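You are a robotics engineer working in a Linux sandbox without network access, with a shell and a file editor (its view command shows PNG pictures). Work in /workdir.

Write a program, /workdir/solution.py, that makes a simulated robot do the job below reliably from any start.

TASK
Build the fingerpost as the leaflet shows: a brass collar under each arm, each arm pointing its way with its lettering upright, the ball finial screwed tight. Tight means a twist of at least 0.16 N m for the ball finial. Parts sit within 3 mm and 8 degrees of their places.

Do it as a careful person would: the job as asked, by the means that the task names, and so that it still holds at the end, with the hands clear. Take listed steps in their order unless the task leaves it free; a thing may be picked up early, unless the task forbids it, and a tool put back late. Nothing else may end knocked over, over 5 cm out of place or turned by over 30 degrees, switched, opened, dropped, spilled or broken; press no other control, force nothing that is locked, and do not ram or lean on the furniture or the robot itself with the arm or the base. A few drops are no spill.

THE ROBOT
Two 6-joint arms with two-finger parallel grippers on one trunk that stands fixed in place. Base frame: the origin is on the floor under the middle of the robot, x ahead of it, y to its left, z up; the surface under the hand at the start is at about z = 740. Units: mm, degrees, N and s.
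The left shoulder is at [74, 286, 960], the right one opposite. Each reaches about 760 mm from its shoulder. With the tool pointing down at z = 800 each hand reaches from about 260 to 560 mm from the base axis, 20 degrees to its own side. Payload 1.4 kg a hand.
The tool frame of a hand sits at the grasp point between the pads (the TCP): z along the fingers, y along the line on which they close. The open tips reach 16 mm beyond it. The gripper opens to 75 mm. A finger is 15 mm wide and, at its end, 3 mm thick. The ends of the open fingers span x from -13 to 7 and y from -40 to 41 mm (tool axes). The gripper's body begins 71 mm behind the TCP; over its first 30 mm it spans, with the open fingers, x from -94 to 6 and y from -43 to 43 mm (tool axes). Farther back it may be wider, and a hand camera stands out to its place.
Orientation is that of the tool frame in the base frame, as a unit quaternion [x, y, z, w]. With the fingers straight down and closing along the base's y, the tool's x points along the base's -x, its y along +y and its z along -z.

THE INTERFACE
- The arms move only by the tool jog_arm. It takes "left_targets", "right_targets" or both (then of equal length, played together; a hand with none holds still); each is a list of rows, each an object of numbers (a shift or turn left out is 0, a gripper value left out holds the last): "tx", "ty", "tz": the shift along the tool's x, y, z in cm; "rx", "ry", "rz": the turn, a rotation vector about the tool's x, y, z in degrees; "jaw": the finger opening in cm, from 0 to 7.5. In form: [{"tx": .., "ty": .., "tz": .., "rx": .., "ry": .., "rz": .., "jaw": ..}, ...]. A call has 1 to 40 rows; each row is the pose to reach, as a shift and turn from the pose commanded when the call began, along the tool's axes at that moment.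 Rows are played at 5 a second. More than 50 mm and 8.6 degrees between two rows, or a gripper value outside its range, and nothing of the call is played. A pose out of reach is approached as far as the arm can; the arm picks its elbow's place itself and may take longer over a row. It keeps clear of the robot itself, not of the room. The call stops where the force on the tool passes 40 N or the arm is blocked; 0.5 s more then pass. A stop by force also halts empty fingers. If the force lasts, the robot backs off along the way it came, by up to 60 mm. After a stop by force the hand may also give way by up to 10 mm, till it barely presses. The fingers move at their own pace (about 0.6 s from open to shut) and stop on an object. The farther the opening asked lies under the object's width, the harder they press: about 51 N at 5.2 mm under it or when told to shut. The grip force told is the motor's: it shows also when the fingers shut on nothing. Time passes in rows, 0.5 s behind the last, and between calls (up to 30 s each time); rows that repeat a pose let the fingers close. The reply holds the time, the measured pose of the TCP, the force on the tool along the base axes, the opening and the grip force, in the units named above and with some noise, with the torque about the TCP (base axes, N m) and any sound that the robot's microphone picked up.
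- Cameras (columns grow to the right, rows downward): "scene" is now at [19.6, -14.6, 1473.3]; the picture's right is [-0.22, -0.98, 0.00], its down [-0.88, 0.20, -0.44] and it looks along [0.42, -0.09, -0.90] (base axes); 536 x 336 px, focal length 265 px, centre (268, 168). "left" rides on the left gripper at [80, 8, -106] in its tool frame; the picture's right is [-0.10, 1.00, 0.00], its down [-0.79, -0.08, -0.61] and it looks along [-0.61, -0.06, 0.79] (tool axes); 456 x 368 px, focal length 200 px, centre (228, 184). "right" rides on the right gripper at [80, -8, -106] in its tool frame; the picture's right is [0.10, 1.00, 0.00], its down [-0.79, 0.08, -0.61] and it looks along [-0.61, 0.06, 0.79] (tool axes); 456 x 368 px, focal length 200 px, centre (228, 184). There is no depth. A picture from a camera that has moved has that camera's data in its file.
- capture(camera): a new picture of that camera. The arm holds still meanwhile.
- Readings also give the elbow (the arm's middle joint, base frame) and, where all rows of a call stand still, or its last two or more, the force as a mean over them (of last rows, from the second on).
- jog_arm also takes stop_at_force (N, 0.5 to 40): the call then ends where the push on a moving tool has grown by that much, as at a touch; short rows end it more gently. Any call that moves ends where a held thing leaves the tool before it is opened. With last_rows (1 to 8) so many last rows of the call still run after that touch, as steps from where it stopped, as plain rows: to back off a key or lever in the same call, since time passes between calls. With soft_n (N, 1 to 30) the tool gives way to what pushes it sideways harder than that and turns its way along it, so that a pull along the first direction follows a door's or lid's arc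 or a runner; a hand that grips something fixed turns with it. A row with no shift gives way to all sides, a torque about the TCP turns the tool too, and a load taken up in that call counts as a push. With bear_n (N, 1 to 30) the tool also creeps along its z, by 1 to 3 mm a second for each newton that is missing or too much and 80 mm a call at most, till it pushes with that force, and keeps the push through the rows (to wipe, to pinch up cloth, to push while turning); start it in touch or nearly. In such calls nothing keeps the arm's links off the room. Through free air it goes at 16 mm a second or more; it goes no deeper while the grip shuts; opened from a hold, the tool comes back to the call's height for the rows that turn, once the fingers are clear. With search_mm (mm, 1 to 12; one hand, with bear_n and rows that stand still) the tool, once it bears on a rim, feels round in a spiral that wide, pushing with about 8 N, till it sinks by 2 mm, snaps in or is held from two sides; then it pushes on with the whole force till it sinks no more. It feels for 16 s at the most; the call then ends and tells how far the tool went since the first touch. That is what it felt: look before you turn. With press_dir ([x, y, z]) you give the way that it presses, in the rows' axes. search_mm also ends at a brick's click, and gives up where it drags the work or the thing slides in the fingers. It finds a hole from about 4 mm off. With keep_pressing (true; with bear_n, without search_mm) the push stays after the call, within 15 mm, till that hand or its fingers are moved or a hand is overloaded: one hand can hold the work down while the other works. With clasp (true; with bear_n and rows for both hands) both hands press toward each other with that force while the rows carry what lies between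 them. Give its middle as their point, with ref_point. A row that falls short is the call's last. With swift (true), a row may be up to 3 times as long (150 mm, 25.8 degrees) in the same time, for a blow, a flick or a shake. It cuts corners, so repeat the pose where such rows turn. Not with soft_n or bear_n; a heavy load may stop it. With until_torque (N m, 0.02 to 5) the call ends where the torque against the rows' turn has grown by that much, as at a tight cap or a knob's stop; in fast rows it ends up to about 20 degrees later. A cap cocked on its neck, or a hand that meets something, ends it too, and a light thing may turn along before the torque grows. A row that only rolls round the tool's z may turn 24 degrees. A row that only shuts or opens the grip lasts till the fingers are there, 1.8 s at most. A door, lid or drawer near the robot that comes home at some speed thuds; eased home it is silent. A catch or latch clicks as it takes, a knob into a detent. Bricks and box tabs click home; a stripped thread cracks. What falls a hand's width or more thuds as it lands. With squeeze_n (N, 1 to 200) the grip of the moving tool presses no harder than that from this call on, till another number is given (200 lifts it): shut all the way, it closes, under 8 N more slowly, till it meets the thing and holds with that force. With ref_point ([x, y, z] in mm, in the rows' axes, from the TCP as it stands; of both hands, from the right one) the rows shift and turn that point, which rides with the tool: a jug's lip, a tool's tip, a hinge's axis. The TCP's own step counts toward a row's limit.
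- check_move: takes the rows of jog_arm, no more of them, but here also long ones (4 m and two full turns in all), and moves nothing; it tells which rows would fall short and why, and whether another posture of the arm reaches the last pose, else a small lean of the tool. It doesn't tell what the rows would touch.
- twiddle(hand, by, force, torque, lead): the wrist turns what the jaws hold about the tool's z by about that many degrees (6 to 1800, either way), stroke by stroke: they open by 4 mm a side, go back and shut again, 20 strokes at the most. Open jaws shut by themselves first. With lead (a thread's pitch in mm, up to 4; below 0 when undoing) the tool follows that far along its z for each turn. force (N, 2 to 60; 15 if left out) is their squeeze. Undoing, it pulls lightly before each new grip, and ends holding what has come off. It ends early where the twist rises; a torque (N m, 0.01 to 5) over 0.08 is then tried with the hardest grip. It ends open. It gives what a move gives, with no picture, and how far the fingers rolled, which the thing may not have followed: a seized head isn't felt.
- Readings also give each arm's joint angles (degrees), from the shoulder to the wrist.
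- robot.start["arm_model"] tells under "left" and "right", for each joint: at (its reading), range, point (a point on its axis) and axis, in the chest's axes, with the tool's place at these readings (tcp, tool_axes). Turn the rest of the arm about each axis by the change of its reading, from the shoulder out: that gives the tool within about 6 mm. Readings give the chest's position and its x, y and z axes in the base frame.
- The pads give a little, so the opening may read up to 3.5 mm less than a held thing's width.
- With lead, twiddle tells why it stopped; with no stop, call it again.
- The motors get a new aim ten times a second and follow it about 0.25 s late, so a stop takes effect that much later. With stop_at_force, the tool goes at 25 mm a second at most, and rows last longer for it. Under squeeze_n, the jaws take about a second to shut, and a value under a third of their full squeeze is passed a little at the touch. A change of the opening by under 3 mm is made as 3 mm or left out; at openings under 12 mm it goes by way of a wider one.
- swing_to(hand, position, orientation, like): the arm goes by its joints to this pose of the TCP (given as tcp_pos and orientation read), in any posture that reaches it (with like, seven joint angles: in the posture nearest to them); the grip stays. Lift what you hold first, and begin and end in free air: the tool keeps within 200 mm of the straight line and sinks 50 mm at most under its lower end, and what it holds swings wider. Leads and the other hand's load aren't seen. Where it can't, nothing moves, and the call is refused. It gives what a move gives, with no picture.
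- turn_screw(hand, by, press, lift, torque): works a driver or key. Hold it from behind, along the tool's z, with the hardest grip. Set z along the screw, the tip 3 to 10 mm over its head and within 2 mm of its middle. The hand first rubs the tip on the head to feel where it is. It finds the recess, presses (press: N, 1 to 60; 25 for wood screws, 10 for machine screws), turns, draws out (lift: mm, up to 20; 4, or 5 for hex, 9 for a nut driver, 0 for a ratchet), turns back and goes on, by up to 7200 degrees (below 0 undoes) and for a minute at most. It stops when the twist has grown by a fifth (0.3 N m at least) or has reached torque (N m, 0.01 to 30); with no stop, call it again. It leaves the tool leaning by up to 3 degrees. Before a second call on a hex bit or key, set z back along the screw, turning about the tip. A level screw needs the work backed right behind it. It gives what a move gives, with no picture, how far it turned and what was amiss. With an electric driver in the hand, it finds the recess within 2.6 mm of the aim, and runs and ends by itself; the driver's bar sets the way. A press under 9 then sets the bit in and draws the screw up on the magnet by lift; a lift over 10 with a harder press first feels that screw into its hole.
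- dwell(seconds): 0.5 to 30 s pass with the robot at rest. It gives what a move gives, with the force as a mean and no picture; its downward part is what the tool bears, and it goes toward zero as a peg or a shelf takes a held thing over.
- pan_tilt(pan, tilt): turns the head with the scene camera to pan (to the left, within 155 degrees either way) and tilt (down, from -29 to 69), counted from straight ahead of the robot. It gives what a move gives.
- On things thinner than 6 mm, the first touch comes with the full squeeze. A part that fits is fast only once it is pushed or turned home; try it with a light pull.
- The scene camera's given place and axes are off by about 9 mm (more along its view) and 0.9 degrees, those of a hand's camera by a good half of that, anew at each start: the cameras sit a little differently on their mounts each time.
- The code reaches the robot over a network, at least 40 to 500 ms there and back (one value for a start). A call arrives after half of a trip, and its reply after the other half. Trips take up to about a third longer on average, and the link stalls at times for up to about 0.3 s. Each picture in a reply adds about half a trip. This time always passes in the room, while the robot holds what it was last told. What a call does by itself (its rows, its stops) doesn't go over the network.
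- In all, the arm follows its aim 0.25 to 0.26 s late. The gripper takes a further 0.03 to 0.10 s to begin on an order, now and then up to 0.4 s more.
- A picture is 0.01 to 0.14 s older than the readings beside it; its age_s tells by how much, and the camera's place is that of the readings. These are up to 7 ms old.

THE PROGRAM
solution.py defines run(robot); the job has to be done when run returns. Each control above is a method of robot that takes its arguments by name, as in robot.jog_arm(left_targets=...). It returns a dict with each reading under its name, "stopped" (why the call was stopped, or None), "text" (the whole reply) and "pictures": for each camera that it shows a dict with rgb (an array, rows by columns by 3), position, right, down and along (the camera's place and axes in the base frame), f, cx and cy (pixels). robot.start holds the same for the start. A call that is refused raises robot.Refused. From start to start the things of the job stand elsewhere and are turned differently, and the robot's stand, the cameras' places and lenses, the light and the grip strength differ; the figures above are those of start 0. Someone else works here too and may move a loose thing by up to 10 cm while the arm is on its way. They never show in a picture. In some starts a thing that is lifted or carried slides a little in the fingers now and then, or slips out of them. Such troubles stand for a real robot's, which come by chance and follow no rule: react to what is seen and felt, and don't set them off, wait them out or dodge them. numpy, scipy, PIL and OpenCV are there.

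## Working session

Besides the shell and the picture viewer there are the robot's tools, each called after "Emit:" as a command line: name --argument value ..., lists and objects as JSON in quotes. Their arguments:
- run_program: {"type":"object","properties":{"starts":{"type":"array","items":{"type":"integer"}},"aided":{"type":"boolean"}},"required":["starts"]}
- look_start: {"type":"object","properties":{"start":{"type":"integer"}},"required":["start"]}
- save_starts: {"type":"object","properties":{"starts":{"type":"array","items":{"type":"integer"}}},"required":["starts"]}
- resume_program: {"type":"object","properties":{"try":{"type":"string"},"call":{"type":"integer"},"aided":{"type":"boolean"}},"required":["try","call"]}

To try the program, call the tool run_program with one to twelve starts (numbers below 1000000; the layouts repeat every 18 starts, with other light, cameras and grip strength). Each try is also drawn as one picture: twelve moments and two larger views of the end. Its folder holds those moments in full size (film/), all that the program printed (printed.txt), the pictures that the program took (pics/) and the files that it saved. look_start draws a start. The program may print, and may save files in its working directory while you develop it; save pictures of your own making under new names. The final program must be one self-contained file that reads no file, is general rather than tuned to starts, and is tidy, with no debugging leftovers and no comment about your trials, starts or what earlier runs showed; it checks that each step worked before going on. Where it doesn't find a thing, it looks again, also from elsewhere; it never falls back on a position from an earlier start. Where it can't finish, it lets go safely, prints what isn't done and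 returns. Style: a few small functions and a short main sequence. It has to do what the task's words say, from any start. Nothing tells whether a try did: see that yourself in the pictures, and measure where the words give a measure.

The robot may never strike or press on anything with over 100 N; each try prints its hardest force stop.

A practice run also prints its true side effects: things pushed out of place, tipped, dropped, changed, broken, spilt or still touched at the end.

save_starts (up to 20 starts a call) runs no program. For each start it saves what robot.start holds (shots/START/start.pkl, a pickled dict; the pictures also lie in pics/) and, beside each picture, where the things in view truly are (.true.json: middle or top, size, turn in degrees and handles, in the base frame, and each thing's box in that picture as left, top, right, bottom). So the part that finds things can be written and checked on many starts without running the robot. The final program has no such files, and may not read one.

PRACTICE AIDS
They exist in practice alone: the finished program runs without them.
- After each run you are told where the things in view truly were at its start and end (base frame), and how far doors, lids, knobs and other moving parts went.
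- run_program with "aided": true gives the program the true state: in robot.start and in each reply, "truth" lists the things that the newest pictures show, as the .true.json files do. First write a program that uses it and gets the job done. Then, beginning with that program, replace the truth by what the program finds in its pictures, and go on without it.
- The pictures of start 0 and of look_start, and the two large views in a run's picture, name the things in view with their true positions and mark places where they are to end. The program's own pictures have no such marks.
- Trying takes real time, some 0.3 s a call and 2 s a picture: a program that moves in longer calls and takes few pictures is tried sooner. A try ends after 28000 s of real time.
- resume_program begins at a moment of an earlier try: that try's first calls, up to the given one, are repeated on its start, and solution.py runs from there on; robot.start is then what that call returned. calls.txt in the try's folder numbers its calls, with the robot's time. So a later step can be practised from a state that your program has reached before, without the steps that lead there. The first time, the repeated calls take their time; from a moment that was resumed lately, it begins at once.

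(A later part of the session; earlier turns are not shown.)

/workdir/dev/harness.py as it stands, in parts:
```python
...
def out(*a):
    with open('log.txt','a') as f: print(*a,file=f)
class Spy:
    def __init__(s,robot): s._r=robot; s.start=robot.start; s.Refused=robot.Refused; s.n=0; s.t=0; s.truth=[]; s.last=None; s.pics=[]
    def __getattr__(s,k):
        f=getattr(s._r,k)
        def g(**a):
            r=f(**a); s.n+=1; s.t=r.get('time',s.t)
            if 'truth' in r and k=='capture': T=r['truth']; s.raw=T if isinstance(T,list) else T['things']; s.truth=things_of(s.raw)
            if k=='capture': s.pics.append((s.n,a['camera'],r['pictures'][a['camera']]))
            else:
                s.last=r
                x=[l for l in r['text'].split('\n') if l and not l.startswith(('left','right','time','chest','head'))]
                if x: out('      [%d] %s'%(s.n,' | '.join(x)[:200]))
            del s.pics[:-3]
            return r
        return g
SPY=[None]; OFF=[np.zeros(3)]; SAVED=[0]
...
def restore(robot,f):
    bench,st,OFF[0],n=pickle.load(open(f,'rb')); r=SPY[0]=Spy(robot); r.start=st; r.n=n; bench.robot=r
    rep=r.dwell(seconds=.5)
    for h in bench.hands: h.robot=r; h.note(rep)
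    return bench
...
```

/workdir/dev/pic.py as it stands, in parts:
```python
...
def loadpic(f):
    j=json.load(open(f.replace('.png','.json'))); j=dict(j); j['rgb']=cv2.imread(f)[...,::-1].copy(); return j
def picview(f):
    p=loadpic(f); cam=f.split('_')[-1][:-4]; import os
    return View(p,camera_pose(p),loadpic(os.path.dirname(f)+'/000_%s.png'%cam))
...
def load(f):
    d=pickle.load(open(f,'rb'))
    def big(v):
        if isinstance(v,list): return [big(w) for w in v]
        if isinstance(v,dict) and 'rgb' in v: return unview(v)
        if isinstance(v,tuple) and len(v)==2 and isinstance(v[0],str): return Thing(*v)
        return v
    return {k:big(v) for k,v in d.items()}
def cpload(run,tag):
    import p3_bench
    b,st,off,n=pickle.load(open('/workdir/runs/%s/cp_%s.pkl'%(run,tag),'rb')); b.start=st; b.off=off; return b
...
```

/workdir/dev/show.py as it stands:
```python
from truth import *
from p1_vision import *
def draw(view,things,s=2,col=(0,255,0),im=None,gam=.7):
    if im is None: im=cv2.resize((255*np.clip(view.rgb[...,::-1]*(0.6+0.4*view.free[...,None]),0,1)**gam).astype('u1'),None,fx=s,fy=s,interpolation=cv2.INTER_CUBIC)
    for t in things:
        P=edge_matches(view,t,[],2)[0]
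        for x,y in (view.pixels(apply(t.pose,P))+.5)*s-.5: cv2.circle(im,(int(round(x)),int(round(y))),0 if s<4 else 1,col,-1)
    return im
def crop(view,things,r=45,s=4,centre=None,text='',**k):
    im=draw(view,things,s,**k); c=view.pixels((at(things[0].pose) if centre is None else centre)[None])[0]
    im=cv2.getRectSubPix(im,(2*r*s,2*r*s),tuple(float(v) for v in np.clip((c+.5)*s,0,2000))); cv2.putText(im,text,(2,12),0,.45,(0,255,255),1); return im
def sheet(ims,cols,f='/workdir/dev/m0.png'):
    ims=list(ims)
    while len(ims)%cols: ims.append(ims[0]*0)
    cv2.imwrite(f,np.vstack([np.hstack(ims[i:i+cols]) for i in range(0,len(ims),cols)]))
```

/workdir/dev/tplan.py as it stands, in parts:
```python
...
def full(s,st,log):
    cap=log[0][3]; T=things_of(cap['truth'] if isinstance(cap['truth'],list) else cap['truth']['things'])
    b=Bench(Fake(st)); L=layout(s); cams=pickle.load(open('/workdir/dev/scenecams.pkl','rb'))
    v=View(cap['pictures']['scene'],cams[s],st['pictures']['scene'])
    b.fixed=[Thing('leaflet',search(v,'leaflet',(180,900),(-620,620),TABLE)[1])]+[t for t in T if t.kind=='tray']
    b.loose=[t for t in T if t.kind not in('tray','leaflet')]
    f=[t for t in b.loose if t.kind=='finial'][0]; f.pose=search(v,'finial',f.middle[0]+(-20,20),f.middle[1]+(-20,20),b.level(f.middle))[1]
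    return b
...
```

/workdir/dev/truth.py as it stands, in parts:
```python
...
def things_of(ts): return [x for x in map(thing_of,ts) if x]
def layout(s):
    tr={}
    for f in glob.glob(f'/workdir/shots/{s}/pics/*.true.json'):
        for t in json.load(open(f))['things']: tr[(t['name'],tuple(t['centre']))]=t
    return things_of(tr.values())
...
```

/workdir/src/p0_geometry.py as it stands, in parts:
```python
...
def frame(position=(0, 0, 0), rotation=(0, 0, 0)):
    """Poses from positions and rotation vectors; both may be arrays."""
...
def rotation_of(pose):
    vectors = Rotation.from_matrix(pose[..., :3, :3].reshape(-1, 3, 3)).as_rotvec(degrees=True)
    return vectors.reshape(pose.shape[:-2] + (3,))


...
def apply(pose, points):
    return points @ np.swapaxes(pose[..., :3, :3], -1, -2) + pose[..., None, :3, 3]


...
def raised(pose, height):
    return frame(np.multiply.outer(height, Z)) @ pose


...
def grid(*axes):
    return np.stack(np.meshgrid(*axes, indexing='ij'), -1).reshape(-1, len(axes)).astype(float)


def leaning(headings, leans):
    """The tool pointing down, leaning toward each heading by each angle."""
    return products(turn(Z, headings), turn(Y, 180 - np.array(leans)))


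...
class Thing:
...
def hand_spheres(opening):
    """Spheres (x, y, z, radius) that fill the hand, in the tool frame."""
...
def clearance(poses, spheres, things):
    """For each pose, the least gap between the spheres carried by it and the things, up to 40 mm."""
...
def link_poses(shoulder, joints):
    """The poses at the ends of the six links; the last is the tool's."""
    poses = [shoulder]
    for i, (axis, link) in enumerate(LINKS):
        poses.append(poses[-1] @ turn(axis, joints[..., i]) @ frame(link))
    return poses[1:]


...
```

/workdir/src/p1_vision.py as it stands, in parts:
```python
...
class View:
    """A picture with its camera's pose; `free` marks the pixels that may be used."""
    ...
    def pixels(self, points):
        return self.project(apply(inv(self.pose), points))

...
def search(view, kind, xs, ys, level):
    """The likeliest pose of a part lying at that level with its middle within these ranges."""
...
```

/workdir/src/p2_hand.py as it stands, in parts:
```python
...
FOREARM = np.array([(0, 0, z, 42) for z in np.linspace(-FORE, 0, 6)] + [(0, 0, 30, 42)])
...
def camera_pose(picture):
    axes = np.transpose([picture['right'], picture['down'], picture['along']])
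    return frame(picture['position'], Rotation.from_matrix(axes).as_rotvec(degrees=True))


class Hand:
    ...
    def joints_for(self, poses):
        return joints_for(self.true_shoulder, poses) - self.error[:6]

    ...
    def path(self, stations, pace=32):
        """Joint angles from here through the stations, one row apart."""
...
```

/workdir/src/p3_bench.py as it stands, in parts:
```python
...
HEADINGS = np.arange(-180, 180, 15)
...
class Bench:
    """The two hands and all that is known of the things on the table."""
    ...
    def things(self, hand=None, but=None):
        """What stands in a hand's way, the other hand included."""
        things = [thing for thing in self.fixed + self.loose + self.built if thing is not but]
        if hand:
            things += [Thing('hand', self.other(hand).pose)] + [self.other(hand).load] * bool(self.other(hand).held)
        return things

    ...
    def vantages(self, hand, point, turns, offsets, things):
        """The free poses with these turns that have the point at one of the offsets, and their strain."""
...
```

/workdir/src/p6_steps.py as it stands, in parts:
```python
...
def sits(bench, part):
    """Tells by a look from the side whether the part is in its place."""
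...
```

```bash
cd /workdir; python -c "
import sys; sys.path.insert(0,'dev')
from pic import *
ims=[]
for s in range(18):
    L=layout(s); lf=[t for t in L if t.kind=='leaflet']
    best=None
    for cam in ('scene','left','right'):
        f='shots/%d/pics/000_%s.png'%(s,cam); p=loadpic(f); v=View(p,camera_pose(p),p)
        c=apply(lf[0].pose,np.array([[135,210,265],[135,-210,265],[0,-210,0],[0,210,0.]])); px=v.pixels(c)
        if cam=='scene':
            M=cv2.getPerspectiveTransform(np.float32(px),np.float32([[0,0],[300,0],[300,210],[0,210]]))
            best=cv2.warpPerspective(p['rgb'][...,::-1],M,(300,210),flags=cv2.INTER_CUBIC)
    ims.append(best)
sheet(ims,5)
"; ls pics | head; grep -l leaflet -r runs/*/printed.txt | head -3
```

```text
runs/021_start0/printed.txt
runs/021_start12/printed.txt
runs/021_start16/printed.txtTraceback (most recent call last):
  File "<string>", line 10, in <module>
    c=apply(lf[0].pose,np.array([[135,210,265],[135,-210,265],[0,-210,0],[0,210,0.]])); px=v.pixels(c)
            ~~^^^
IndexError: list index out of range
```

View /workdir/dev/m0.png

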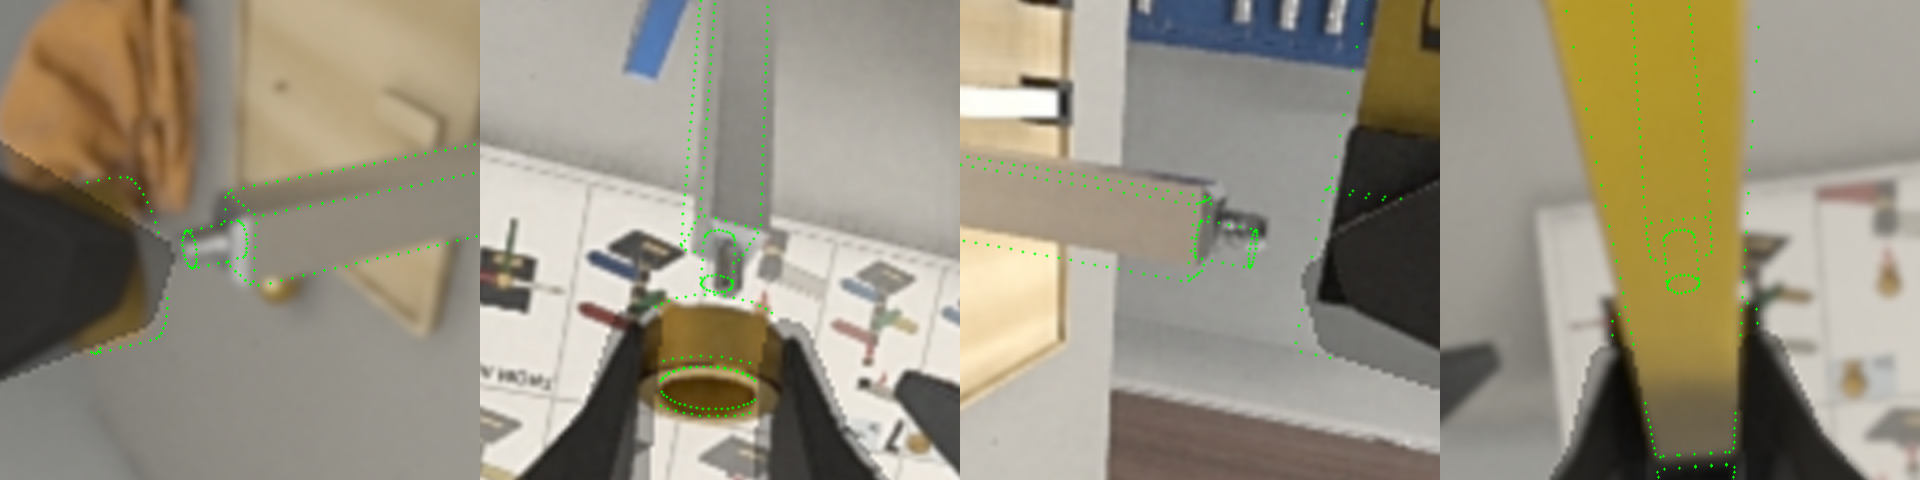

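```bash
cd /workdir; python -c "
import sys,glob,re; sys.path.insert(0,'dev')
from pic import *
ims=[]
for s in range(18):
    fs=sorted(f for f in glob.glob('runs/*_start%d/pics/*_scene.png'%s) if '000_' not in f.split('/')[-1])
    if not fs: print(s,'none'); continue
    f=fs[0]; v=picview(f); sc,pose=search(v,'leaflet',(180,900),(-620,620),740)
    c=apply(pose,np.array([[135,210,265],[135,-210,265],[0,-210,0],[0,210,0.]])); px=v.pixels(c)
    M=cv2.getPerspectiveTransform(np.float32(px),np.float32([[0,0],[380,0],[380,260],[0,260]]))
    im=cv2.warpPerspective(cv2.imread(f),M,(380,260),flags=cv2.INTER_CUBIC); cv2.putText(im,str(s),(330,20),0,.7,(0,0,255),2); ims.append(im)
sheet(ims,5)
"
```

```text
(no output)
```

View /workdir/dev/m0.png

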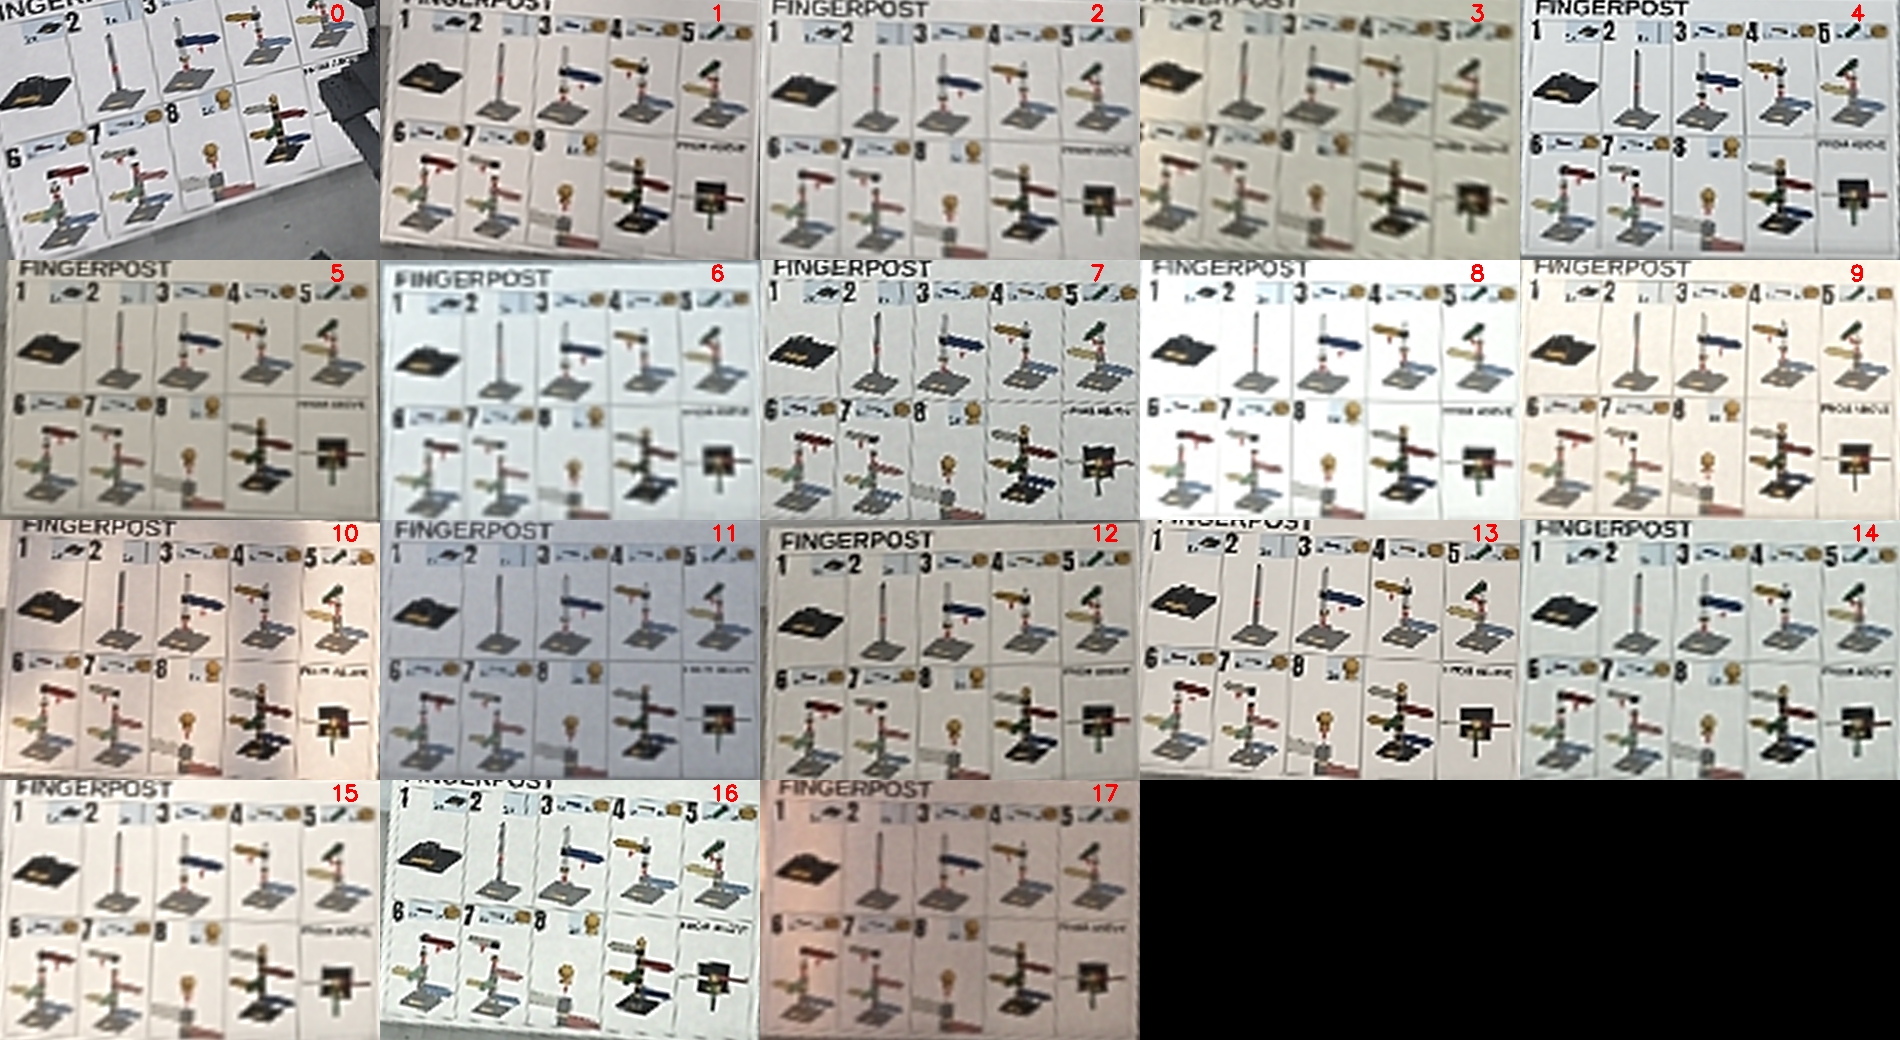

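```bash
cd /workdir; grep -n "seat" runs/026_start3/log.txt | cut -c1-150; tail -22 runs/026_start16/log.txt | cut -c1-200; ls runs/026_start3/d | grep seat; python -c "
import sys,glob; sys.path.insert(0,'dev')
from pic import *
ims=[]
for f in sorted(glob.glob('runs/026_start3/d/*seat.pkl'))[:6]:
    d=load(f); ims.append(draw(d['view'],[d['thing']],1))
sheet(ims,3)
"
```

```text
60: 100  160s   seat post 0.88 -0.02 [ 3.3 -0.4  0.1  0.1  0.2  0.3] ERR [ 0.6 -1.2  0.6] 0.4
75: 139  220s   seat collar -0.0 0.0 [ 0.  0.  0. -0. -0.  0.] ERR [-2.1 -0.3  0.6]
90: 172  280s   seat blue 0.83 0.7 [-0.2  0.  -0.2 -0.2 -0.9 -2.9] ERR [-1.1  0.6  0.6] 1.9
110: 216  345s   seat collar 0.89 0.51 [ 1.6  0.3 -0.   0.1 -0.2 -0. ] ERR [-0.4 -1.   0.6]
131: 269  430s   seat yellow 0.75 0.77 [ 3.3 -0.5 -0.2 -0.2  1.4  0.7] ERR [ 0.2 -0.9  0.8] 1.8
151: 311  496s   seat collar 0.9 0.54 [ 3.2 -0.1  0.3  0.2 -0.   0. ] ERR [-0.9 -0.5  0.9]
181: 390  641s   seat green 0.89 0.69 [ 3.4  1.6  0.4 -1.1 -0.3 -0.2] ERR [0.4 1.2 0.5] 1.8
197: 424  699s   seat collar 0.76 0.59 [ 4.3 -1.2  0.4  0.2  0.   0.1] ERR [ 0.2 -1.5  0.9]
211: 458  759s   seat red 0.85 0.84 [ 4.  -0.4 -0.2 -0.1 -0.5 -0.9] ERR [-1.1  0.1  1. ] 0.9
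230: 499  821s   seat collar 0.81 0.64 [ 6.  -0.6  0.2  0.2 -0.   0. ] ERR [ 1.  -0.9  0.8]
247: 537  886s   seat white 0.78 0.55 [ 5.5 -0.6  0.  -0.2  1.   1.4] ERR [-0.6  0.6  1.4] 1.2
300: 698 1353s   seat finial 0.82 0.72 [ 0.8  1.1  1.2  0.   0.3 -0. ] ERR [ 0.7 -0.2  1.3]
 367  610s CHECKPOINT green cpu 61 
 370  618s locate collar 30 0.86 0.94 ERR [-2.3  1.8 -0.1]
 370  618s   beside tray 0.68 ERR [-3.8 -2.5  2.2]
 370  618s   beside collar 0.91 ERR [-0.8 -0.4 -0.8]
 370  618s plan collar hand 0 cost 0.7 take 0.1/0.0 w 48 final [416.5  69.1 930.7] q [  7.  22. 122.  26.  33.  82.] [47. 26. 70. 45. -0.  3.] 
 374  624s pregrasp collar 0.95 [ 1.5 -2.   0.2 -0.1 -0.   0.1] ERR [-0.8 -0.2  0.2]
 382  632s   grip [ 1.3  0.2  0.8 -0.1 -0.1  0.1] [-1.1 -0.1  0.3] 
 384  635s   lifted 24.0 [ 0.1 -0.9 -2.1] 
 390  647s   views (-51, 163, 3.0) own 48.0 
 391  647s   base post 0.76 [-2.8 -1.5 -0.2  0.4 -0.5  0.8] 
 391  647s   base post 0.92 [-0.2  1.3  0.4  0.2  0.2 -1. ] 
 391  647s   part collar 0.83 [-1.5 -2.   1.6  1.8 -0.1 -0.1] REL [-0.4  0.4  1.5] true [-1. -1. 26.] 
 398  655s   at rim [-0.   0.   0.6  0.  -0.1 -0.2] [ 1.2  2.2 -0.3] 
 399  658s   pressed [ 0.6 -0.6 -7.7  0.2 -0.2  0. ] [1.  0.7 0.2] 
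 401  665s   lowered [ 0.1  0.4  5.3  0.2 -0.2  0. ] [1.2 1.9 1.5] 
 405  672s   seat collar 0.88 0.6 [ 0.9 -0.9 -0.6  0.2  0.1  0.1] ERR [ 0.3 -4.   0.2]
 409  680s locate red 30 0.67 0.85 ERR [-1.1 -2.   1. ] 1.0
 409  680s   beside white 0.63 ERR [ -2.8 -18.3   0.4] 0.6
 409  680s plan red hand 1 cost 6.7 take 0.8/0.0 w 46 stage [329.6 -73.6 753. ] q [ 40.  62.  53.  82.  14. -36.] [-65.  56.  66.  59. -17.  93.] 
 413  688s pregrasp red 0.91 [-1.3 -0.3  0.3  0.1  0.1  0.9] ERR [-1.5 -2.5  1.3] 0.1
 417  693s   grip [ 0.2  0.2 -2.1  0.2 -0.  -0.1] [-1.9 -1.5  3.5] 
 420  697s   lifted 23.5 [-6.5 -6.  -0.7] 
0100_seat.pkl
0139_seat.pkl
0172_seat.pkl
0216_seat.pkl
0269_seat.pkl
0311_seat.pkl
0390_seat.pkl
0424_seat.pkl
0458_seat.pkl
0499_seat.pkl
0537_seat.pkl
0698_seat.pkl
```

View /workdir/dev/m0.png

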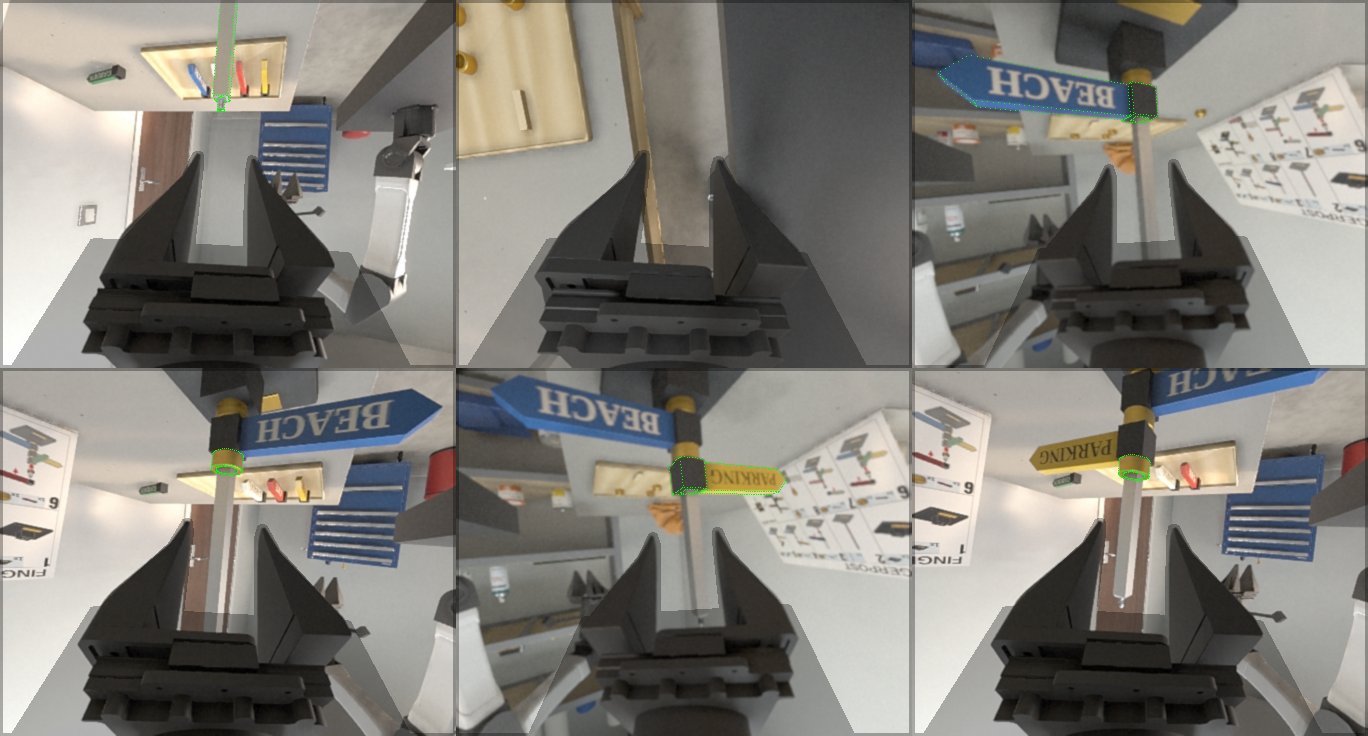

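```bash
cd /workdir; sed -n 62,80p runs/026_start3/log.txt | cut -c1-220; sed -n 133,143p runs/026_start3/calls.txt | cut -c1-250; python -c "
import sys,glob; sys.path.insert(0,'dev')
from pic import *
d=load('runs/026_start3/d/0139_seat.pkl'); print(d['view'].pose, d['thing'].pose)
b=cpload('026_start3','post')
h=b.right
pt=at(d['thing'].pose); print(d['view'].pixels(pt[None]))
offsets = grid((30, 60, 90), [0], (70, 120))
from p3_bench import *
poses,strain=b.vantages(h,pt,leaning(HEADINGS, range(-10, 66, 5)), offsets, b.things(h))
off = norm(apply(inv(poses), pt[None])[:, 0] - offsets[0], axis=1)
p=poses[np.argmin(strain + abs(poses[:, 2, 0] + np.sin(np.radians(50))) + off / 150)]
print(p, h.joints_for(p), h.joints)
"
```

```text
 102  163s locate collar 30 0.92 0.95 ERR [-2.  -1.5 -0. ]
 102  163s plan collar hand 0 cost 0.5 take 0.0/0.0 w 48 final [384.9   1.4 930.5] q [ 32.  33. 104.  28.  25.  58.] [46. 21. 76. 57. 14. 26.] 
 107  170s pregrasp collar 0.97 [ 1.2  1.8  0.3 -0.  -0.   0.1] ERR [-0.8  0.2  0.3]
 114  177s   grip [-0.3 -1.1 -1.  -0.1  0.3 -0. ] [2.2 1.4 2.1] 
 117  181s   lifted 24.7 [ 0.  -0.4 -2.4] 
 123  195s   views (-81, 163, 2.8) own 18.0 
 124  195s   base post 0.74 [-2.1  0.7  0.3  0.2 -0.4  0. ] 
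 124  195s   base post 0.87 [ 1.2  0.6  0.3  0.   0.  -0.3] 
 124  195s   part collar 0.79 [-5.7 -1.3  1.9  0.7  0.7  0. ] REL [-1.6  0.   2.2] true [-4. -1. 27.] 
 131  203s   at rim [-0.1 -0.2  0.3  0.2 -0.3  0. ] [2.6 2.2 1.2] 
 132  206s   pressed [ 0.1 -0.5 -7.   0.4 -0.4 -0.4] [-2.3 -1.5 -0.9] 
 134  212s   lowered [ 0.   0.2  3.4  0.1 -0.3  0.2] [0.  0.3 1.4] 
      [135] heard: thud
 139  220s   seat collar -0.0 0.0 [ 0.  0.  0. -0. -0.  0.] ERR [-2.1 -0.3  0.6]
 142  229s locate blue 30 0.56 0.77 ERR [-1.4 -0.3 -0.1] 0.5
 142  229s   beside white 0.72 ERR [-1.8 -0.  -0.2] 0.4
 142  229s plan blue hand 1 cost 0.9 take 0.3/0.0 w 46 final [384.9   1.4 937.7] q [  5.  57.  59.  60. -36. -81.] [-49.  20.  77.  56. -25. -39.] 
 146  236s pregrasp blue 0.77 [ 0.8  0.8 -0.3  0.1 -0.3  0.4] ERR [-0.1  0.5 -0.4] 0.2
 149  240s   grip [ 0.4 -0.2  0.2 -0.2 -0.3 -0.2] [2.4 0.  0.5] 
133 210.2 s jog_arm
134 212.5 s jog_arm
135 213.5 s jog_arm
136 215.2 s jog_arm
137 219.2 s jog_arm
138 220.1 s jog_arm
139 220.3 s capture
140 225.3 s jog_arm
141 228.7 s jog_arm
142 228.8 s capture
143 234.3 s jog_arm
[[  -1.     0.1    0.2  173.9]
 [   0.1    1.     0.1 -207.1]
 [  -0.2    0.1   -1.   990.7]
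 [   0.     0.     0.     1. ]] [[  0.   -1.    0.  384.9]
 [  1.    0.    0.    1.4]
 [ -0.    0.    1.  790.6]
 [  0.    0.    0.    1. ]]
[[108.5 339.9]]
[[ -0.1  -1.    0.2 371.7]
 [ -0.4   0.3   0.9 -47.7]
 [ -0.9   0.   -0.4 847.3]
 [  0.    0.    0.    1. ]] [ 24.   18.9 128.  -21.  -46.2 -29.4] [ 30.3   2.8  84.   52.7 -34.4 -34.5]
```

```bash
cd /workdir; cat > solution.py <<'E'
import sys; sys.path.insert(0,'/workdir/dev')
from harness import *
from p6_steps import *
def run(robot):
    print(robot.start['text'])
    b=restore(robot,'/workdir/runs/026_start3/cp_post.pkl')
    h=b.right
    print(h.joints,b.left.joints)
    foot=b.built[0]
    pt=at(raised(foot.pose,BOSS+6))
    old=h.follow
    def follow(p): print(p); old(p); print(SPY[0].last['text'])
    h.follow=follow
    sits(b,Thing('collar',raised(foot.pose,BOSS+6)))
E
python - <<'E'
import json
print(open('/workdir/runs/026_start3/pics/'+sorted(__import__('os').listdir('/workdir/runs/026_start3/pics'))[0]).read()[:300])
E
ls runs/026_start3/pics | wc -l
```

```text
{"position": [234.2, 119.2, 1072.0], "right": [0.1019, 0.9948, -0.0063], "down": [0.7874, -0.0768, 0.6117], "along": [0.6079, -0.0674, -0.7911], "f": 200.4, "cx": 228.0, "cy": 184.0, "age_s": 0.075}
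212
```

Emit:
resume_program --try "026_start3" --call 137 --aided true

```text
start 3: the program ran to its end; ended at 225 s after 3 calls; force stops 0; side effects: none; picture: runs/027_start3/film.png
truly, at the start (base frame, mm): iron signpost foot middle [513.0, -17.0, 762.0], turned 157.0 degrees; square post middle [488.0, -290.0, 758.0], turned 90.0 degrees; brass collar middle [631.0, -177.0, 746.0], turned 46.0 degrees; blue sign arm middle [537.0, 346.0, 757.0], turned -89.0 degrees; brass collar middle [398.0, -420.0, 750.0], turned 90.0 degrees; yellow sign arm middle [363.0, 343.0, 757.0], turned -89.0 degrees; brass collar middle [488.0, -360.0, 750.0], turned 90.0 degrees; brass collar middle [488.0, -420.0, 750.0], turned 90.0 degrees; red sign arm middle [421.0, 344.0, 757.0], turned -89.0 degrees; brass collar middle [403.0, -134.0, 746.0], turned 63.0 degrees; white sign arm middle [479.0, 345.0, 757.0], turned -89.0 degrees; ball finial middle [627.0, -440.0, 759.0], turned 85.0 degrees; sign arm tray middle [479.0, 344.0, 746.0], turned -89.0 degrees; collar tray middle [488.0, -355.0, 746.0], turned -90.0 degrees
truly, at the end (base frame, mm): iron signpost foot middle [384.0, 2.0, 762.0], turned 180.0 degrees; square post middle [384.0, 2.0, 869.0], turned 90.0 degrees; blue sign arm middle [537.0, 346.0, 757.0], turned -89.0 degrees; yellow sign arm middle [363.0, 343.0, 757.0], turned -89.0 degrees; brass collar middle [488.0, -360.0, 750.0], turned 90.0 degrees; green sign arm middle [805.0, 313.0, 753.0], turned 14.0 degrees; red sign arm middle [421.0, 344.0, 757.0], turned -89.0 degrees; brass collar middle [384.0, 2.0, 790.0], turned 105.0 degrees; white sign arm middle [479.0, 345.0, 757.0], turned -89.0 degrees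; ball finial middle [629.0, -440.0, 759.0], turned 38.0 degrees; sign arm tray middle [479.0, 344.0, 746.0], turned -89.0 degrees; collar tray middle [488.0, -355.0, 746.0], turned -90.0 degrees
time: 219.2
left_tcp_pos: [275.9, 520.7, 983.1]
left_orientation: [-0.348, 0.931, 0.057, 0.099]
left_contact_force: [0.4, -0.5, -0.4]
left_moment: [-0.01, -0.01, -0.01]
left_gripper_width: 74.9
left_finger_force: 0.0
left_joint angles: [-44.4, 5.4, 0.0, 97.4, 64.1, 91.4, -3.6]
left_elbow: [92.0, 331.0, 1222.9]
right_tcp_pos: [194.8, -193.6, 862.7]
right_orientation: [-0.606, 0.753, -0.217, -0.135]
right_contact_force: [-1.4, -2.0, 1.5]
right_moment: [0.09, -0.01, -0.02]
right_gripper_width: 47.8
right_finger_force: 0.0
right_joint angles: [59.0, 16.9, 0.0, 125.7, 61.6, 107.6, -14.8]
right_elbow: [110.1, -217.0, 1213.1]
right hand out of reach, approached as far as the arm can: row 14 (row 14: the arm would meet the robot's body; short by 22.0 mm and 7.0 degrees)
right joints allow a turn about the tool's z of: [140.0, 0.0]
chest position: [-0.0, 0.2, 960.0]
chest axes: [[1.0, 0.0, 0.0], [0.0, 1.0, 0.0], [0.0, 0.0, 1.0]]
head pan, tilt: [-0.1, 52.0]
[ 59.   17.1 111.8  75.4  17.6 -14.6] [44.4  5.5 83.5 77.9 -1.4  3.6]
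[[ 57.4  16.7 112.8  69.6  14.9 -14.8]
 [ 55.7  16.4 113.8  63.9  12.3 -15. ]
 [ 54.1  16.  114.8  58.1   9.6 -15.2]
 [ 52.4  15.7 115.8  52.3   6.9 -15.3]
 [ 50.8  15.3 116.7  46.6   4.2 -15.5]
 [ 49.1  15.  117.7  40.8   1.6 -15.7]
 [ 47.5  14.6 118.7  35.   -1.1 -15.9]
 [ 45.8  14.3 119.7  29.3  -3.8 -16. ]
 [ 44.2  13.9 120.7  23.5  -6.4 -16.2]
 [ 42.5  13.6 121.6  17.8  -9.1 -16.4]
 [ 40.8  13.2 122.6  12.  -11.8 -16.6]
 [ 39.2  12.9 123.6   6.2 -14.4 -16.7]
 [ 37.5  12.6 124.6   0.5 -17.1 -16.9]
 [ 35.9  12.2 125.6  -5.3 -19.8 -17.1]
 [ 34.2  11.9 126.5 -11.  -22.5 -17.3]]
time: 224.2
left_tcp_pos: [275.8, 520.8, 983.2]
left_orientation: [-0.348, 0.93, 0.057, 0.099]
left_contact_force: [0.8, 0.1, -0.8]
left_moment: [0.01, -0.04, 0.04]
left_gripper_width: 74.9
left_finger_force: 0.1
left_joint angles: [-44.4, 5.4, 0.0, 97.4, 64.1, 91.4, -3.6]
left_elbow: [92.0, 331.0, 1222.9]
right_tcp_pos: [360.9, -32.8, 853.3]
right_orientation: [-0.463, 0.756, 0.235, 0.398]
right_contact_force: [0.4, 1.8, 1.3]
right_moment: [-0.09, 0.14, -0.06]
right_gripper_width: 47.8
right_finger_force: 0.1
right_joint angles: [34.3, 11.9, 0.0, 140.1, -23.8, 67.5, -17.7]
right_elbow: [121.9, -258.0, 1218.1]
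right joints allow a turn about the tool's z of: [140.0, -100.0]
chest position: [-0.0, 0.2, 960.0]
chest axes: [[1.0, 0.0, 0.0], [0.0, 1.0, 0.0], [0.0, 0.0, 1.0]]
head pan, tilt: [-0.1, 52.0]
```

```bash
cd /workdir; python - <<'E'
s=open('dev/harness.py').read()
s=s.replace("('left','right','time','chest','head')","('left_','right_','left joints','right joints','time','chest','head')")
s=s.replace("""s.raw=T if isinstance(T,list) else T['things']; s.truth=things_of(s.raw)
""","""s.raw=T if isinstance(T,list) else T['things']; s.truth=things_of(s.raw); s.moved()
""")
s=s.replace("""    def __getattr__(s,k):""","""    def moved(s):
        for t in s.raw:
            n=t['name']; c=np.array(t['centre'],float)
            if 'collar' in n and 'tray' not in n or t.get('size') is None: continue
            now=(c,t['yaw'],t['tilt']); o=s.was.get(n)
            if o is None: s.was[n]=now
            elif c[2]<775 and o[0][2]<775 and (norm(c-o[0])>4 or 'tray' in n and abs(o[1]-t['yaw'])>1.5): out('      [%d] MOVED %s'%(s.n,n),o,'->',now); s.was[n]=now
            elif c[2]>=775 or o[0][2]>=775: s.was[n]=now
    def __getattr__(s,k):""").replace("s.last=None;","s.last=None; s.was={};")
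open('dev/harness.py','w').write(s)
E
cat > solution.py <<'E'
import sys,re; sys.path.insert(0,'/workdir/dev')
from harness import *
from p6_steps import *
def run(robot):
    b=Bench(robot); h=b.right; res=[]
    for k in range(260):
        q=RANDOM.uniform([-30,-30,90,-30,-80,-110],[95,70,150,98,80,110])
        P=link_poses(h.shoulder,q)[-1]
        if at(P)[2]<790 or at(P)[2]>1150 or apply(P,hand_spheres(75)[:,:3])[:,0].min()>230: continue
        path=link_poses(h.shoulder,np.linspace(h.joints,q,41)[1:])[-1]
        local=inv(h.read_pose)@path
        rows=[dict(zip(('tx','ty','tz','rx','ry','rz'),r)) for r in np.c_[at(local)/10,rotation_of(local)].tolist()]
        try: r=robot.check_move(right_targets=rows)
        except robot.Refused as e: print('refused',e); continue
        res.append((h.joints,q,r['text']))
    pickle.dump(res,open('res.pkl','wb'))
E
```

```text
(no output)
```

Emit:
run_program --starts '[0]' --aided true

```text
start 0: the program ran to its end; ended at 9 s after 146 calls; force stops 0; side effects: none; picture: runs/028_start0/film.png
truly, at the start (base frame, mm): iron signpost foot middle [417.0, -120.0, 762.0], turned 105.0 degrees; square post middle [388.0, -340.0, 758.0], turned 90.0 degrees; brass collar middle [491.0, -276.0, 746.0], turned 131.0 degrees; blue sign arm middle [436.0, 268.0, 757.0], turned -94.0 degrees; brass collar middle [298.0, -470.0, 750.0], turned 90.0 degrees; yellow sign arm middle [263.0, 279.0, 757.0], turned -94.0 degrees; brass collar middle [388.0, -410.0, 750.0], turned 90.0 degrees; green sign arm middle [646.0, 355.0, 753.0], turned 60.0 degrees; brass collar middle [388.0, -470.0, 750.0], turned 90.0 degrees; red sign arm middle [321.0, 275.0, 757.0], turned -94.0 degrees; brass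 collar middle [495.0, -374.0, 750.0], turned -175.0 degrees; white sign arm middle [379.0, 271.0, 757.0], turned -94.0 degrees; ball finial middle [514.0, -483.0, 759.0], turned 48.0 degrees; collar tray middle [388.0, -405.0, 746.0], turned -90.0 degrees; sign arm tray middle [379.0, 270.0, 746.0], turned -94.0 degrees; fingerpost leaflet middle [701.0, -101.0, 873.0], turned -98.0 degrees
truly, at the end (base frame, mm): iron signpost foot middle [417.0, -120.0, 762.0], turned 105.0 degrees; square post middle [388.0, -340.0, 758.0], turned 90.0 degrees; brass collar middle [491.0, -276.0, 746.0], turned 131.0 degrees; blue sign arm middle [436.0, 268.0, 757.0], turned -94.0 degrees; brass collar middle [298.0, -470.0, 750.0], turned 90.0 degrees; yellow sign arm middle [263.0, 279.0, 757.0], turned -94.0 degrees; brass collar middle [388.0, -410.0, 750.0], turned 90.0 degrees; green sign arm middle [646.0, 355.0, 753.0], turned 60.0 degrees; brass collar middle [388.0, -470.0, 750.0], turned 90.0 degrees; red sign arm middle [321.0, 275.0, 757.0], turned -94.0 degrees; brass collar middle [495.0, -374.0, 750.0], turned -175.0 degrees; white sign arm middle [379.0, 271.0, 757.0], turned -94.0 degrees; ball finial middle [514.0, -483.0, 759.0], turned 48.0 degrees; collar tray middle [388.0, -405.0, 746.0], turned -90.0 degrees; sign arm tray middle [379.0, 270.0, 746.0], turned -94.0 degrees; fingerpost leaflet middle [701.0, -101.0, 873.0], turned -98.0 degrees
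```

```bash
cd /workdir; python - <<'E'
import sys,re; sys.path.insert(0,'dev')
from pic import *
import matplotlib; matplotlib.use('Agg'); import matplotlib.pyplot as plt
E
python - <<'E'
import sys,re; sys.path.insert(0,'dev')
from pic import *
res=pickle.load(open('runs/028_start0/res.pkl','rb')); sh=frame((60,-300,960))
print(res[0][2][:600]); ok=[];bad=[]
import collections; C=collections.Counter()
for a,q,t in res:
    m=re.search(r'row (\d+): ([^;]*)',t); path=np.linspace(a,q,41)[1:]
    n=int(m.group(1)) if m else 41; C[m.group(2) if m else None]+=1
    ok+=list(path[:n-1])
    if m and 'body' in m.group(2): bad.append(path[n-1])
print(C)
ok=np.array(ok); bad=np.array(bad); S=hand_spheres(75)
from p2_hand import FOREARM
best=[]
for X0 in (40,60,80,100,120,140):
  for Y0 in (100,140,180,220,260,300):
    for Z0 in (900,1000,1050,1100):
        SHAPES['t']=[box(None,(-150,X0),(-Y0,Y0),(600,Z0))]; T=[Thing('t',np.eye(4))]
        g=lambda q:np.minimum(clearance(link_poses(sh,q)[-1],S,T),clearance(link_poses(sh,q)[2],FOREARM,T))
        gb=g(bad); go=g(ok[::3]); best.append(((go<gb.max()).mean() if gb.max()<40 else 9,X0,Y0,Z0,gb.max(),np.sort(gb)[-4:]))
for b in sorted(best,key=lambda b:b[0])[:12]: print(b)
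for q in bad[:40]:
    P=apply(link_poses(sh,q)[-1],S[:,:3]); i=np.argmin(P[:,0]-S[:,3]); print(q.round(),P[i],S[i])
E
```

```text
right hand would fall short: row 38, 39, 40 (row 38: the arm would meet the robot's body; short by 1.0 mm and 86.0 degrees; no clear posture reaches the last pose from here)
Counter({"the arm would meet the robot's body": 53, 'the arm would meet the other arm': 53, None: 40})
(9, 40, 100, 900, np.float64(40.0), array([40., 40., 40., 40.]))
(9, 40, 100, 1000, np.float64(40.0), array([40., 40., 40., 40.]))
(9, 40, 100, 1050, np.float64(40.0), array([40., 40., 40., 40.]))
(9, 40, 100, 1100, np.float64(40.0), array([40., 40., 40., 40.]))
(9, 40, 140, 900, np.float64(40.0), array([40., 40., 40., 40.]))
(9, 40, 140, 1000, np.float64(40.0), array([40., 40., 40., 40.]))
(9, 40, 140, 1050, np.float64(40.0), array([40., 40., 40., 40.]))
(9, 40, 140, 1100, np.float64(40.0), array([40., 40., 40., 40.]))
(9, 40, 180, 900, np.float64(40.0), array([40., 40., 40., 40.]))
(9, 40, 180, 1000, np.float64(40.0), array([40., 40., 40., 40.]))
(9, 40, 180, 1050, np.float64(40.0), array([40., 40., 40., 40.]))
(9, 40, 180, 1100, np.float64(40.0), array([40., 40., 40., 40.]))
[  44.   42.  120.   90.   48. -103.] [ 183.6 -233.3  855.2] [-72. -22. -86.  22.]
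[ 35.  12. 123.  93.  19.  26.] [  92.1 -226.4 1028.4] [  86.    8. -113.   16.]
[ 19.  36. 115.  89. -43.  39.] [ 104.3 -154.3  905.6] [  5.  -39.1  14.    1.6]
[  1.  41. 107.  82.  -2. -22.] [ 153.7 -275.7  829.1] [ 5.  39.1 14.   1.6]
[ 57.  17. 122.  75.  45. -52.] [ 181.  -112.6  960. ] [ -44.    0. -166.   40.]
[-21. -23. 142.  51.  -1. -74.] [ 124.8 -455.6  946.2] [  86.    8. -113.   16.]
[ 54.   2. 133.  29.   1.  64.] [ 76.3 -85.8 904.5] [  86.   -8. -113.   16.]
[ 48.  15. 117.  92.   0.  37.] [  74.  -157.1 1024.5] [  86.    8. -113.   16.]
[ -8.   5. 121.  86. -20. -44.] [ 131.5 -371.   998.3] [  86.    8. -113.   16.]
[  2.  39. 118.  68. -53. -24.] [ 155.1 -290.   905.6] [  86.   -8. -113.   16.]
[ 49.  35. 108.  88.  31. -38.] [ 181.3 -192.8  878.9] [-46.   47.5 -58.   10. ]
[ -1.  25. 122.  71.  50.  15.] [ 146.6 -316.5  954.6] [  86.    8. -113.   16.]
[ 37.  10. 122.  50. -23. -38.] [ 162.9 -133.4  814.9] [ 5.  39.1 14.   1.6]
[ 30.  20. 110.  69. -22.  58.] [176.4 -95.3 993.2] [  86.   -8. -113.   16.]
[ 43.  18. 123.  76.  34. -30.] [ 167.2 -265.   916.6] [  4.   47.5 -58.   10. ]
[  7.  34. 106.  86.  -6.  -9.] [ 160.6 -238.7  853. ] [ 5.  39.1 14.   1.6]
[ 37.  23. 106.  86. -32. -42.] [ 112.1 -145.   893.2] [ 5.  39.1 14.   1.6]
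[ -9.  25. 113.  78.   9. -49.] [ 158.1 -354.8  845.6] [ 5.  39.1 14.   1.6]
[-17.   3. 140.  35.  59.  -7.] [  99.3 -373.2  936.2] [  86.   -8. -113.   16.]
[ 55.  16. 124.  59.  34. -47.] [ 195.5 -110.4  951.8] [ -44.    0. -166.   40.]
[-11. -20. 133.  80.  61.   2.] [  62.7 -341.2 1031.1] [  86.    8. -113.   16.]
[ 55.  14. 136.  36.  44. -86.] [ 176.1 -133.3  923.7] [ -44.    0. -166.   40.]
[ 55.  26. 139.  32.  68. -15.] [ 162.2 -153.8  884. ] [ -44.    0. -166.   40.]
[  5.  35. 111.  83. -35.  37.] [ 155.5 -188.5  865.8] [  5.  -39.1  14.    1.6]
[ 26.   5. 123.  80. -23. -61.] [ 101.5 -224.4  875.1] [ 5.  39.1 14.   1.6]
[ 18.  44. 108.  69. -25.  26.] [ 153.7 -202.5  784.3] [  5.  -39.1  14.    1.6]
[ 18.  44. 102.  85.   8.  -7.] [ 160.9 -260.6  820.9] [ 5.  39.1 14.   1.6]
[ 49.  14. 108.  87. -23. -48.] [  95.8 -157.4  897.7] [-2.  39.1 14.   1.6]
[-16.  -4. 133.  78. -17.  65.] [ 115.8 -234.6  878.4] [  5.  -39.1  14.    1.6]
[ -9.  -0. 129.  61.  28.  58.] [ 160.5 -384.   836.4] [  5.  -39.1  14.    1.6]
[ 40.  21. 110.  63. -33.  22.] [ 142.4 -131.5  986.4] [  86.    8. -113.   16.]
[  1.  37. 105.  90.  11. -28.] [ 157.6 -322.9  863.9] [ 5.  39.1 14.   1.6]
[ 55.   7. 143.  76.  55. -84.] [ 133.1 -198.1  952.6] [ -44.    0. -166.   40.]
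[ 28.  14. 116.  81. -27. -39.] [ 114.3 -179.4  883.9] [ 5.  39.1 14.   1.6]
[ 62.   8. 128.  89.  36. -14.] [ 144.7 -141.   987.4] [ -44.    0. -166.   40.]
[ 12.  40. 102.  91. -20.  41.] [ 157.7 -214.4  864.8] [  5.  -39.1  14.    1.6]
[ 49.  13. 115.  75. -29. -50.] [  89.6 -143.5  867.2] [-2.  39.1 14.   1.6]
[ 17.  39. 118.  65.  34. -15.] [ 159.7 -352.   794. ] [ 5.  39.1 14.   1.6]
[-15.  52. 111.  59.  78.  44.] [ 165.  -364.2  820.5] [  86.   -8. -113.   16.]
[ 45. -20. 125.  78. -32.   5.] [  55.1 -241.7 1040.8] [  86.    8. -113.   16.]Traceback (most recent call last):
  File "<stdin>", line 3, in <module>
ModuleNotFoundError: No module named 'matplotlib'
```

```bash
cd /workdir; python - <<'E'
import sys,re; sys.path.insert(0,'dev')
from pic import *
res=pickle.load(open('runs/028_start0/res.pkl','rb')); sh=frame((60,-300,960))
ok=[];bad=[]
for a,q,t in res:
    m=re.search(r'row (\d+): ([^;]*)',t); path=np.linspace(a,q,41)[1:]
    n=int(m.group(1)) if m else 41
    ok+=list(path[:n-1])
    if m and 'body' in m.group(2): bad.append(path[n-1])
ok=np.array(ok); bad=np.array(bad); S=hand_spheres(75)
f=lambda q:(apply(link_poses(sh,q)[-1],S[:,:3])[...,0]-S[:,3]).min(-1)
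print(np.sort(f(bad)).round()); print(np.sort(f(ok)).round()[:150:3])
im=np.full((1000,1500,3),255,'u1')
for Q,c in ((ok,(0,200,0)),(bad,(0,0,255))):
    P=apply(link_poses(sh,Q)[-1],S[:,:3]); i=(P[...,0]-S[:,3]).argmin(1); P=P[np.arange(len(P)),i]; P[:,0]-=S[i,3]
    for p in P:
        cv2.circle(im,(int(700+p[1]),int(400-p[0])),3,c,-1); cv2.circle(im,(int(900+2*p[0]),int(1900-1.4*p[2])),3,c,-1)
cv2.imwrite('dev/m0.png',im)
E
```

```text
[ 39.  47.  48.  58.  60.  72.  76.  83.  88.  93.  94. 100. 103. 105. 109. 111. 112. 113. 114. 115. 122. 126. 126. 131. 136. 136. 139. 141. 141. 149. 152. 152. 152. 152. 154. 154. 154. 155. 156. 156. 156. 156. 157.
 158. 158. 159. 159. 159. 160. 161. 161. 162. 171.]
[-116.  -98.  -77.  -52.  -37.  -23.   -8.   10.   21.   34.   43.   48.   52.   53.   58.   58.   60.   62.   64.   66.   67.   68.   69.   70.   72.   74.   75.   76.   79.   79.   80.   82.   83.   85.   85.   85.
   88.   90.   90.   91.   93.   94.   95.   96.   98.   98.   99.  100.  101.  103.]
```

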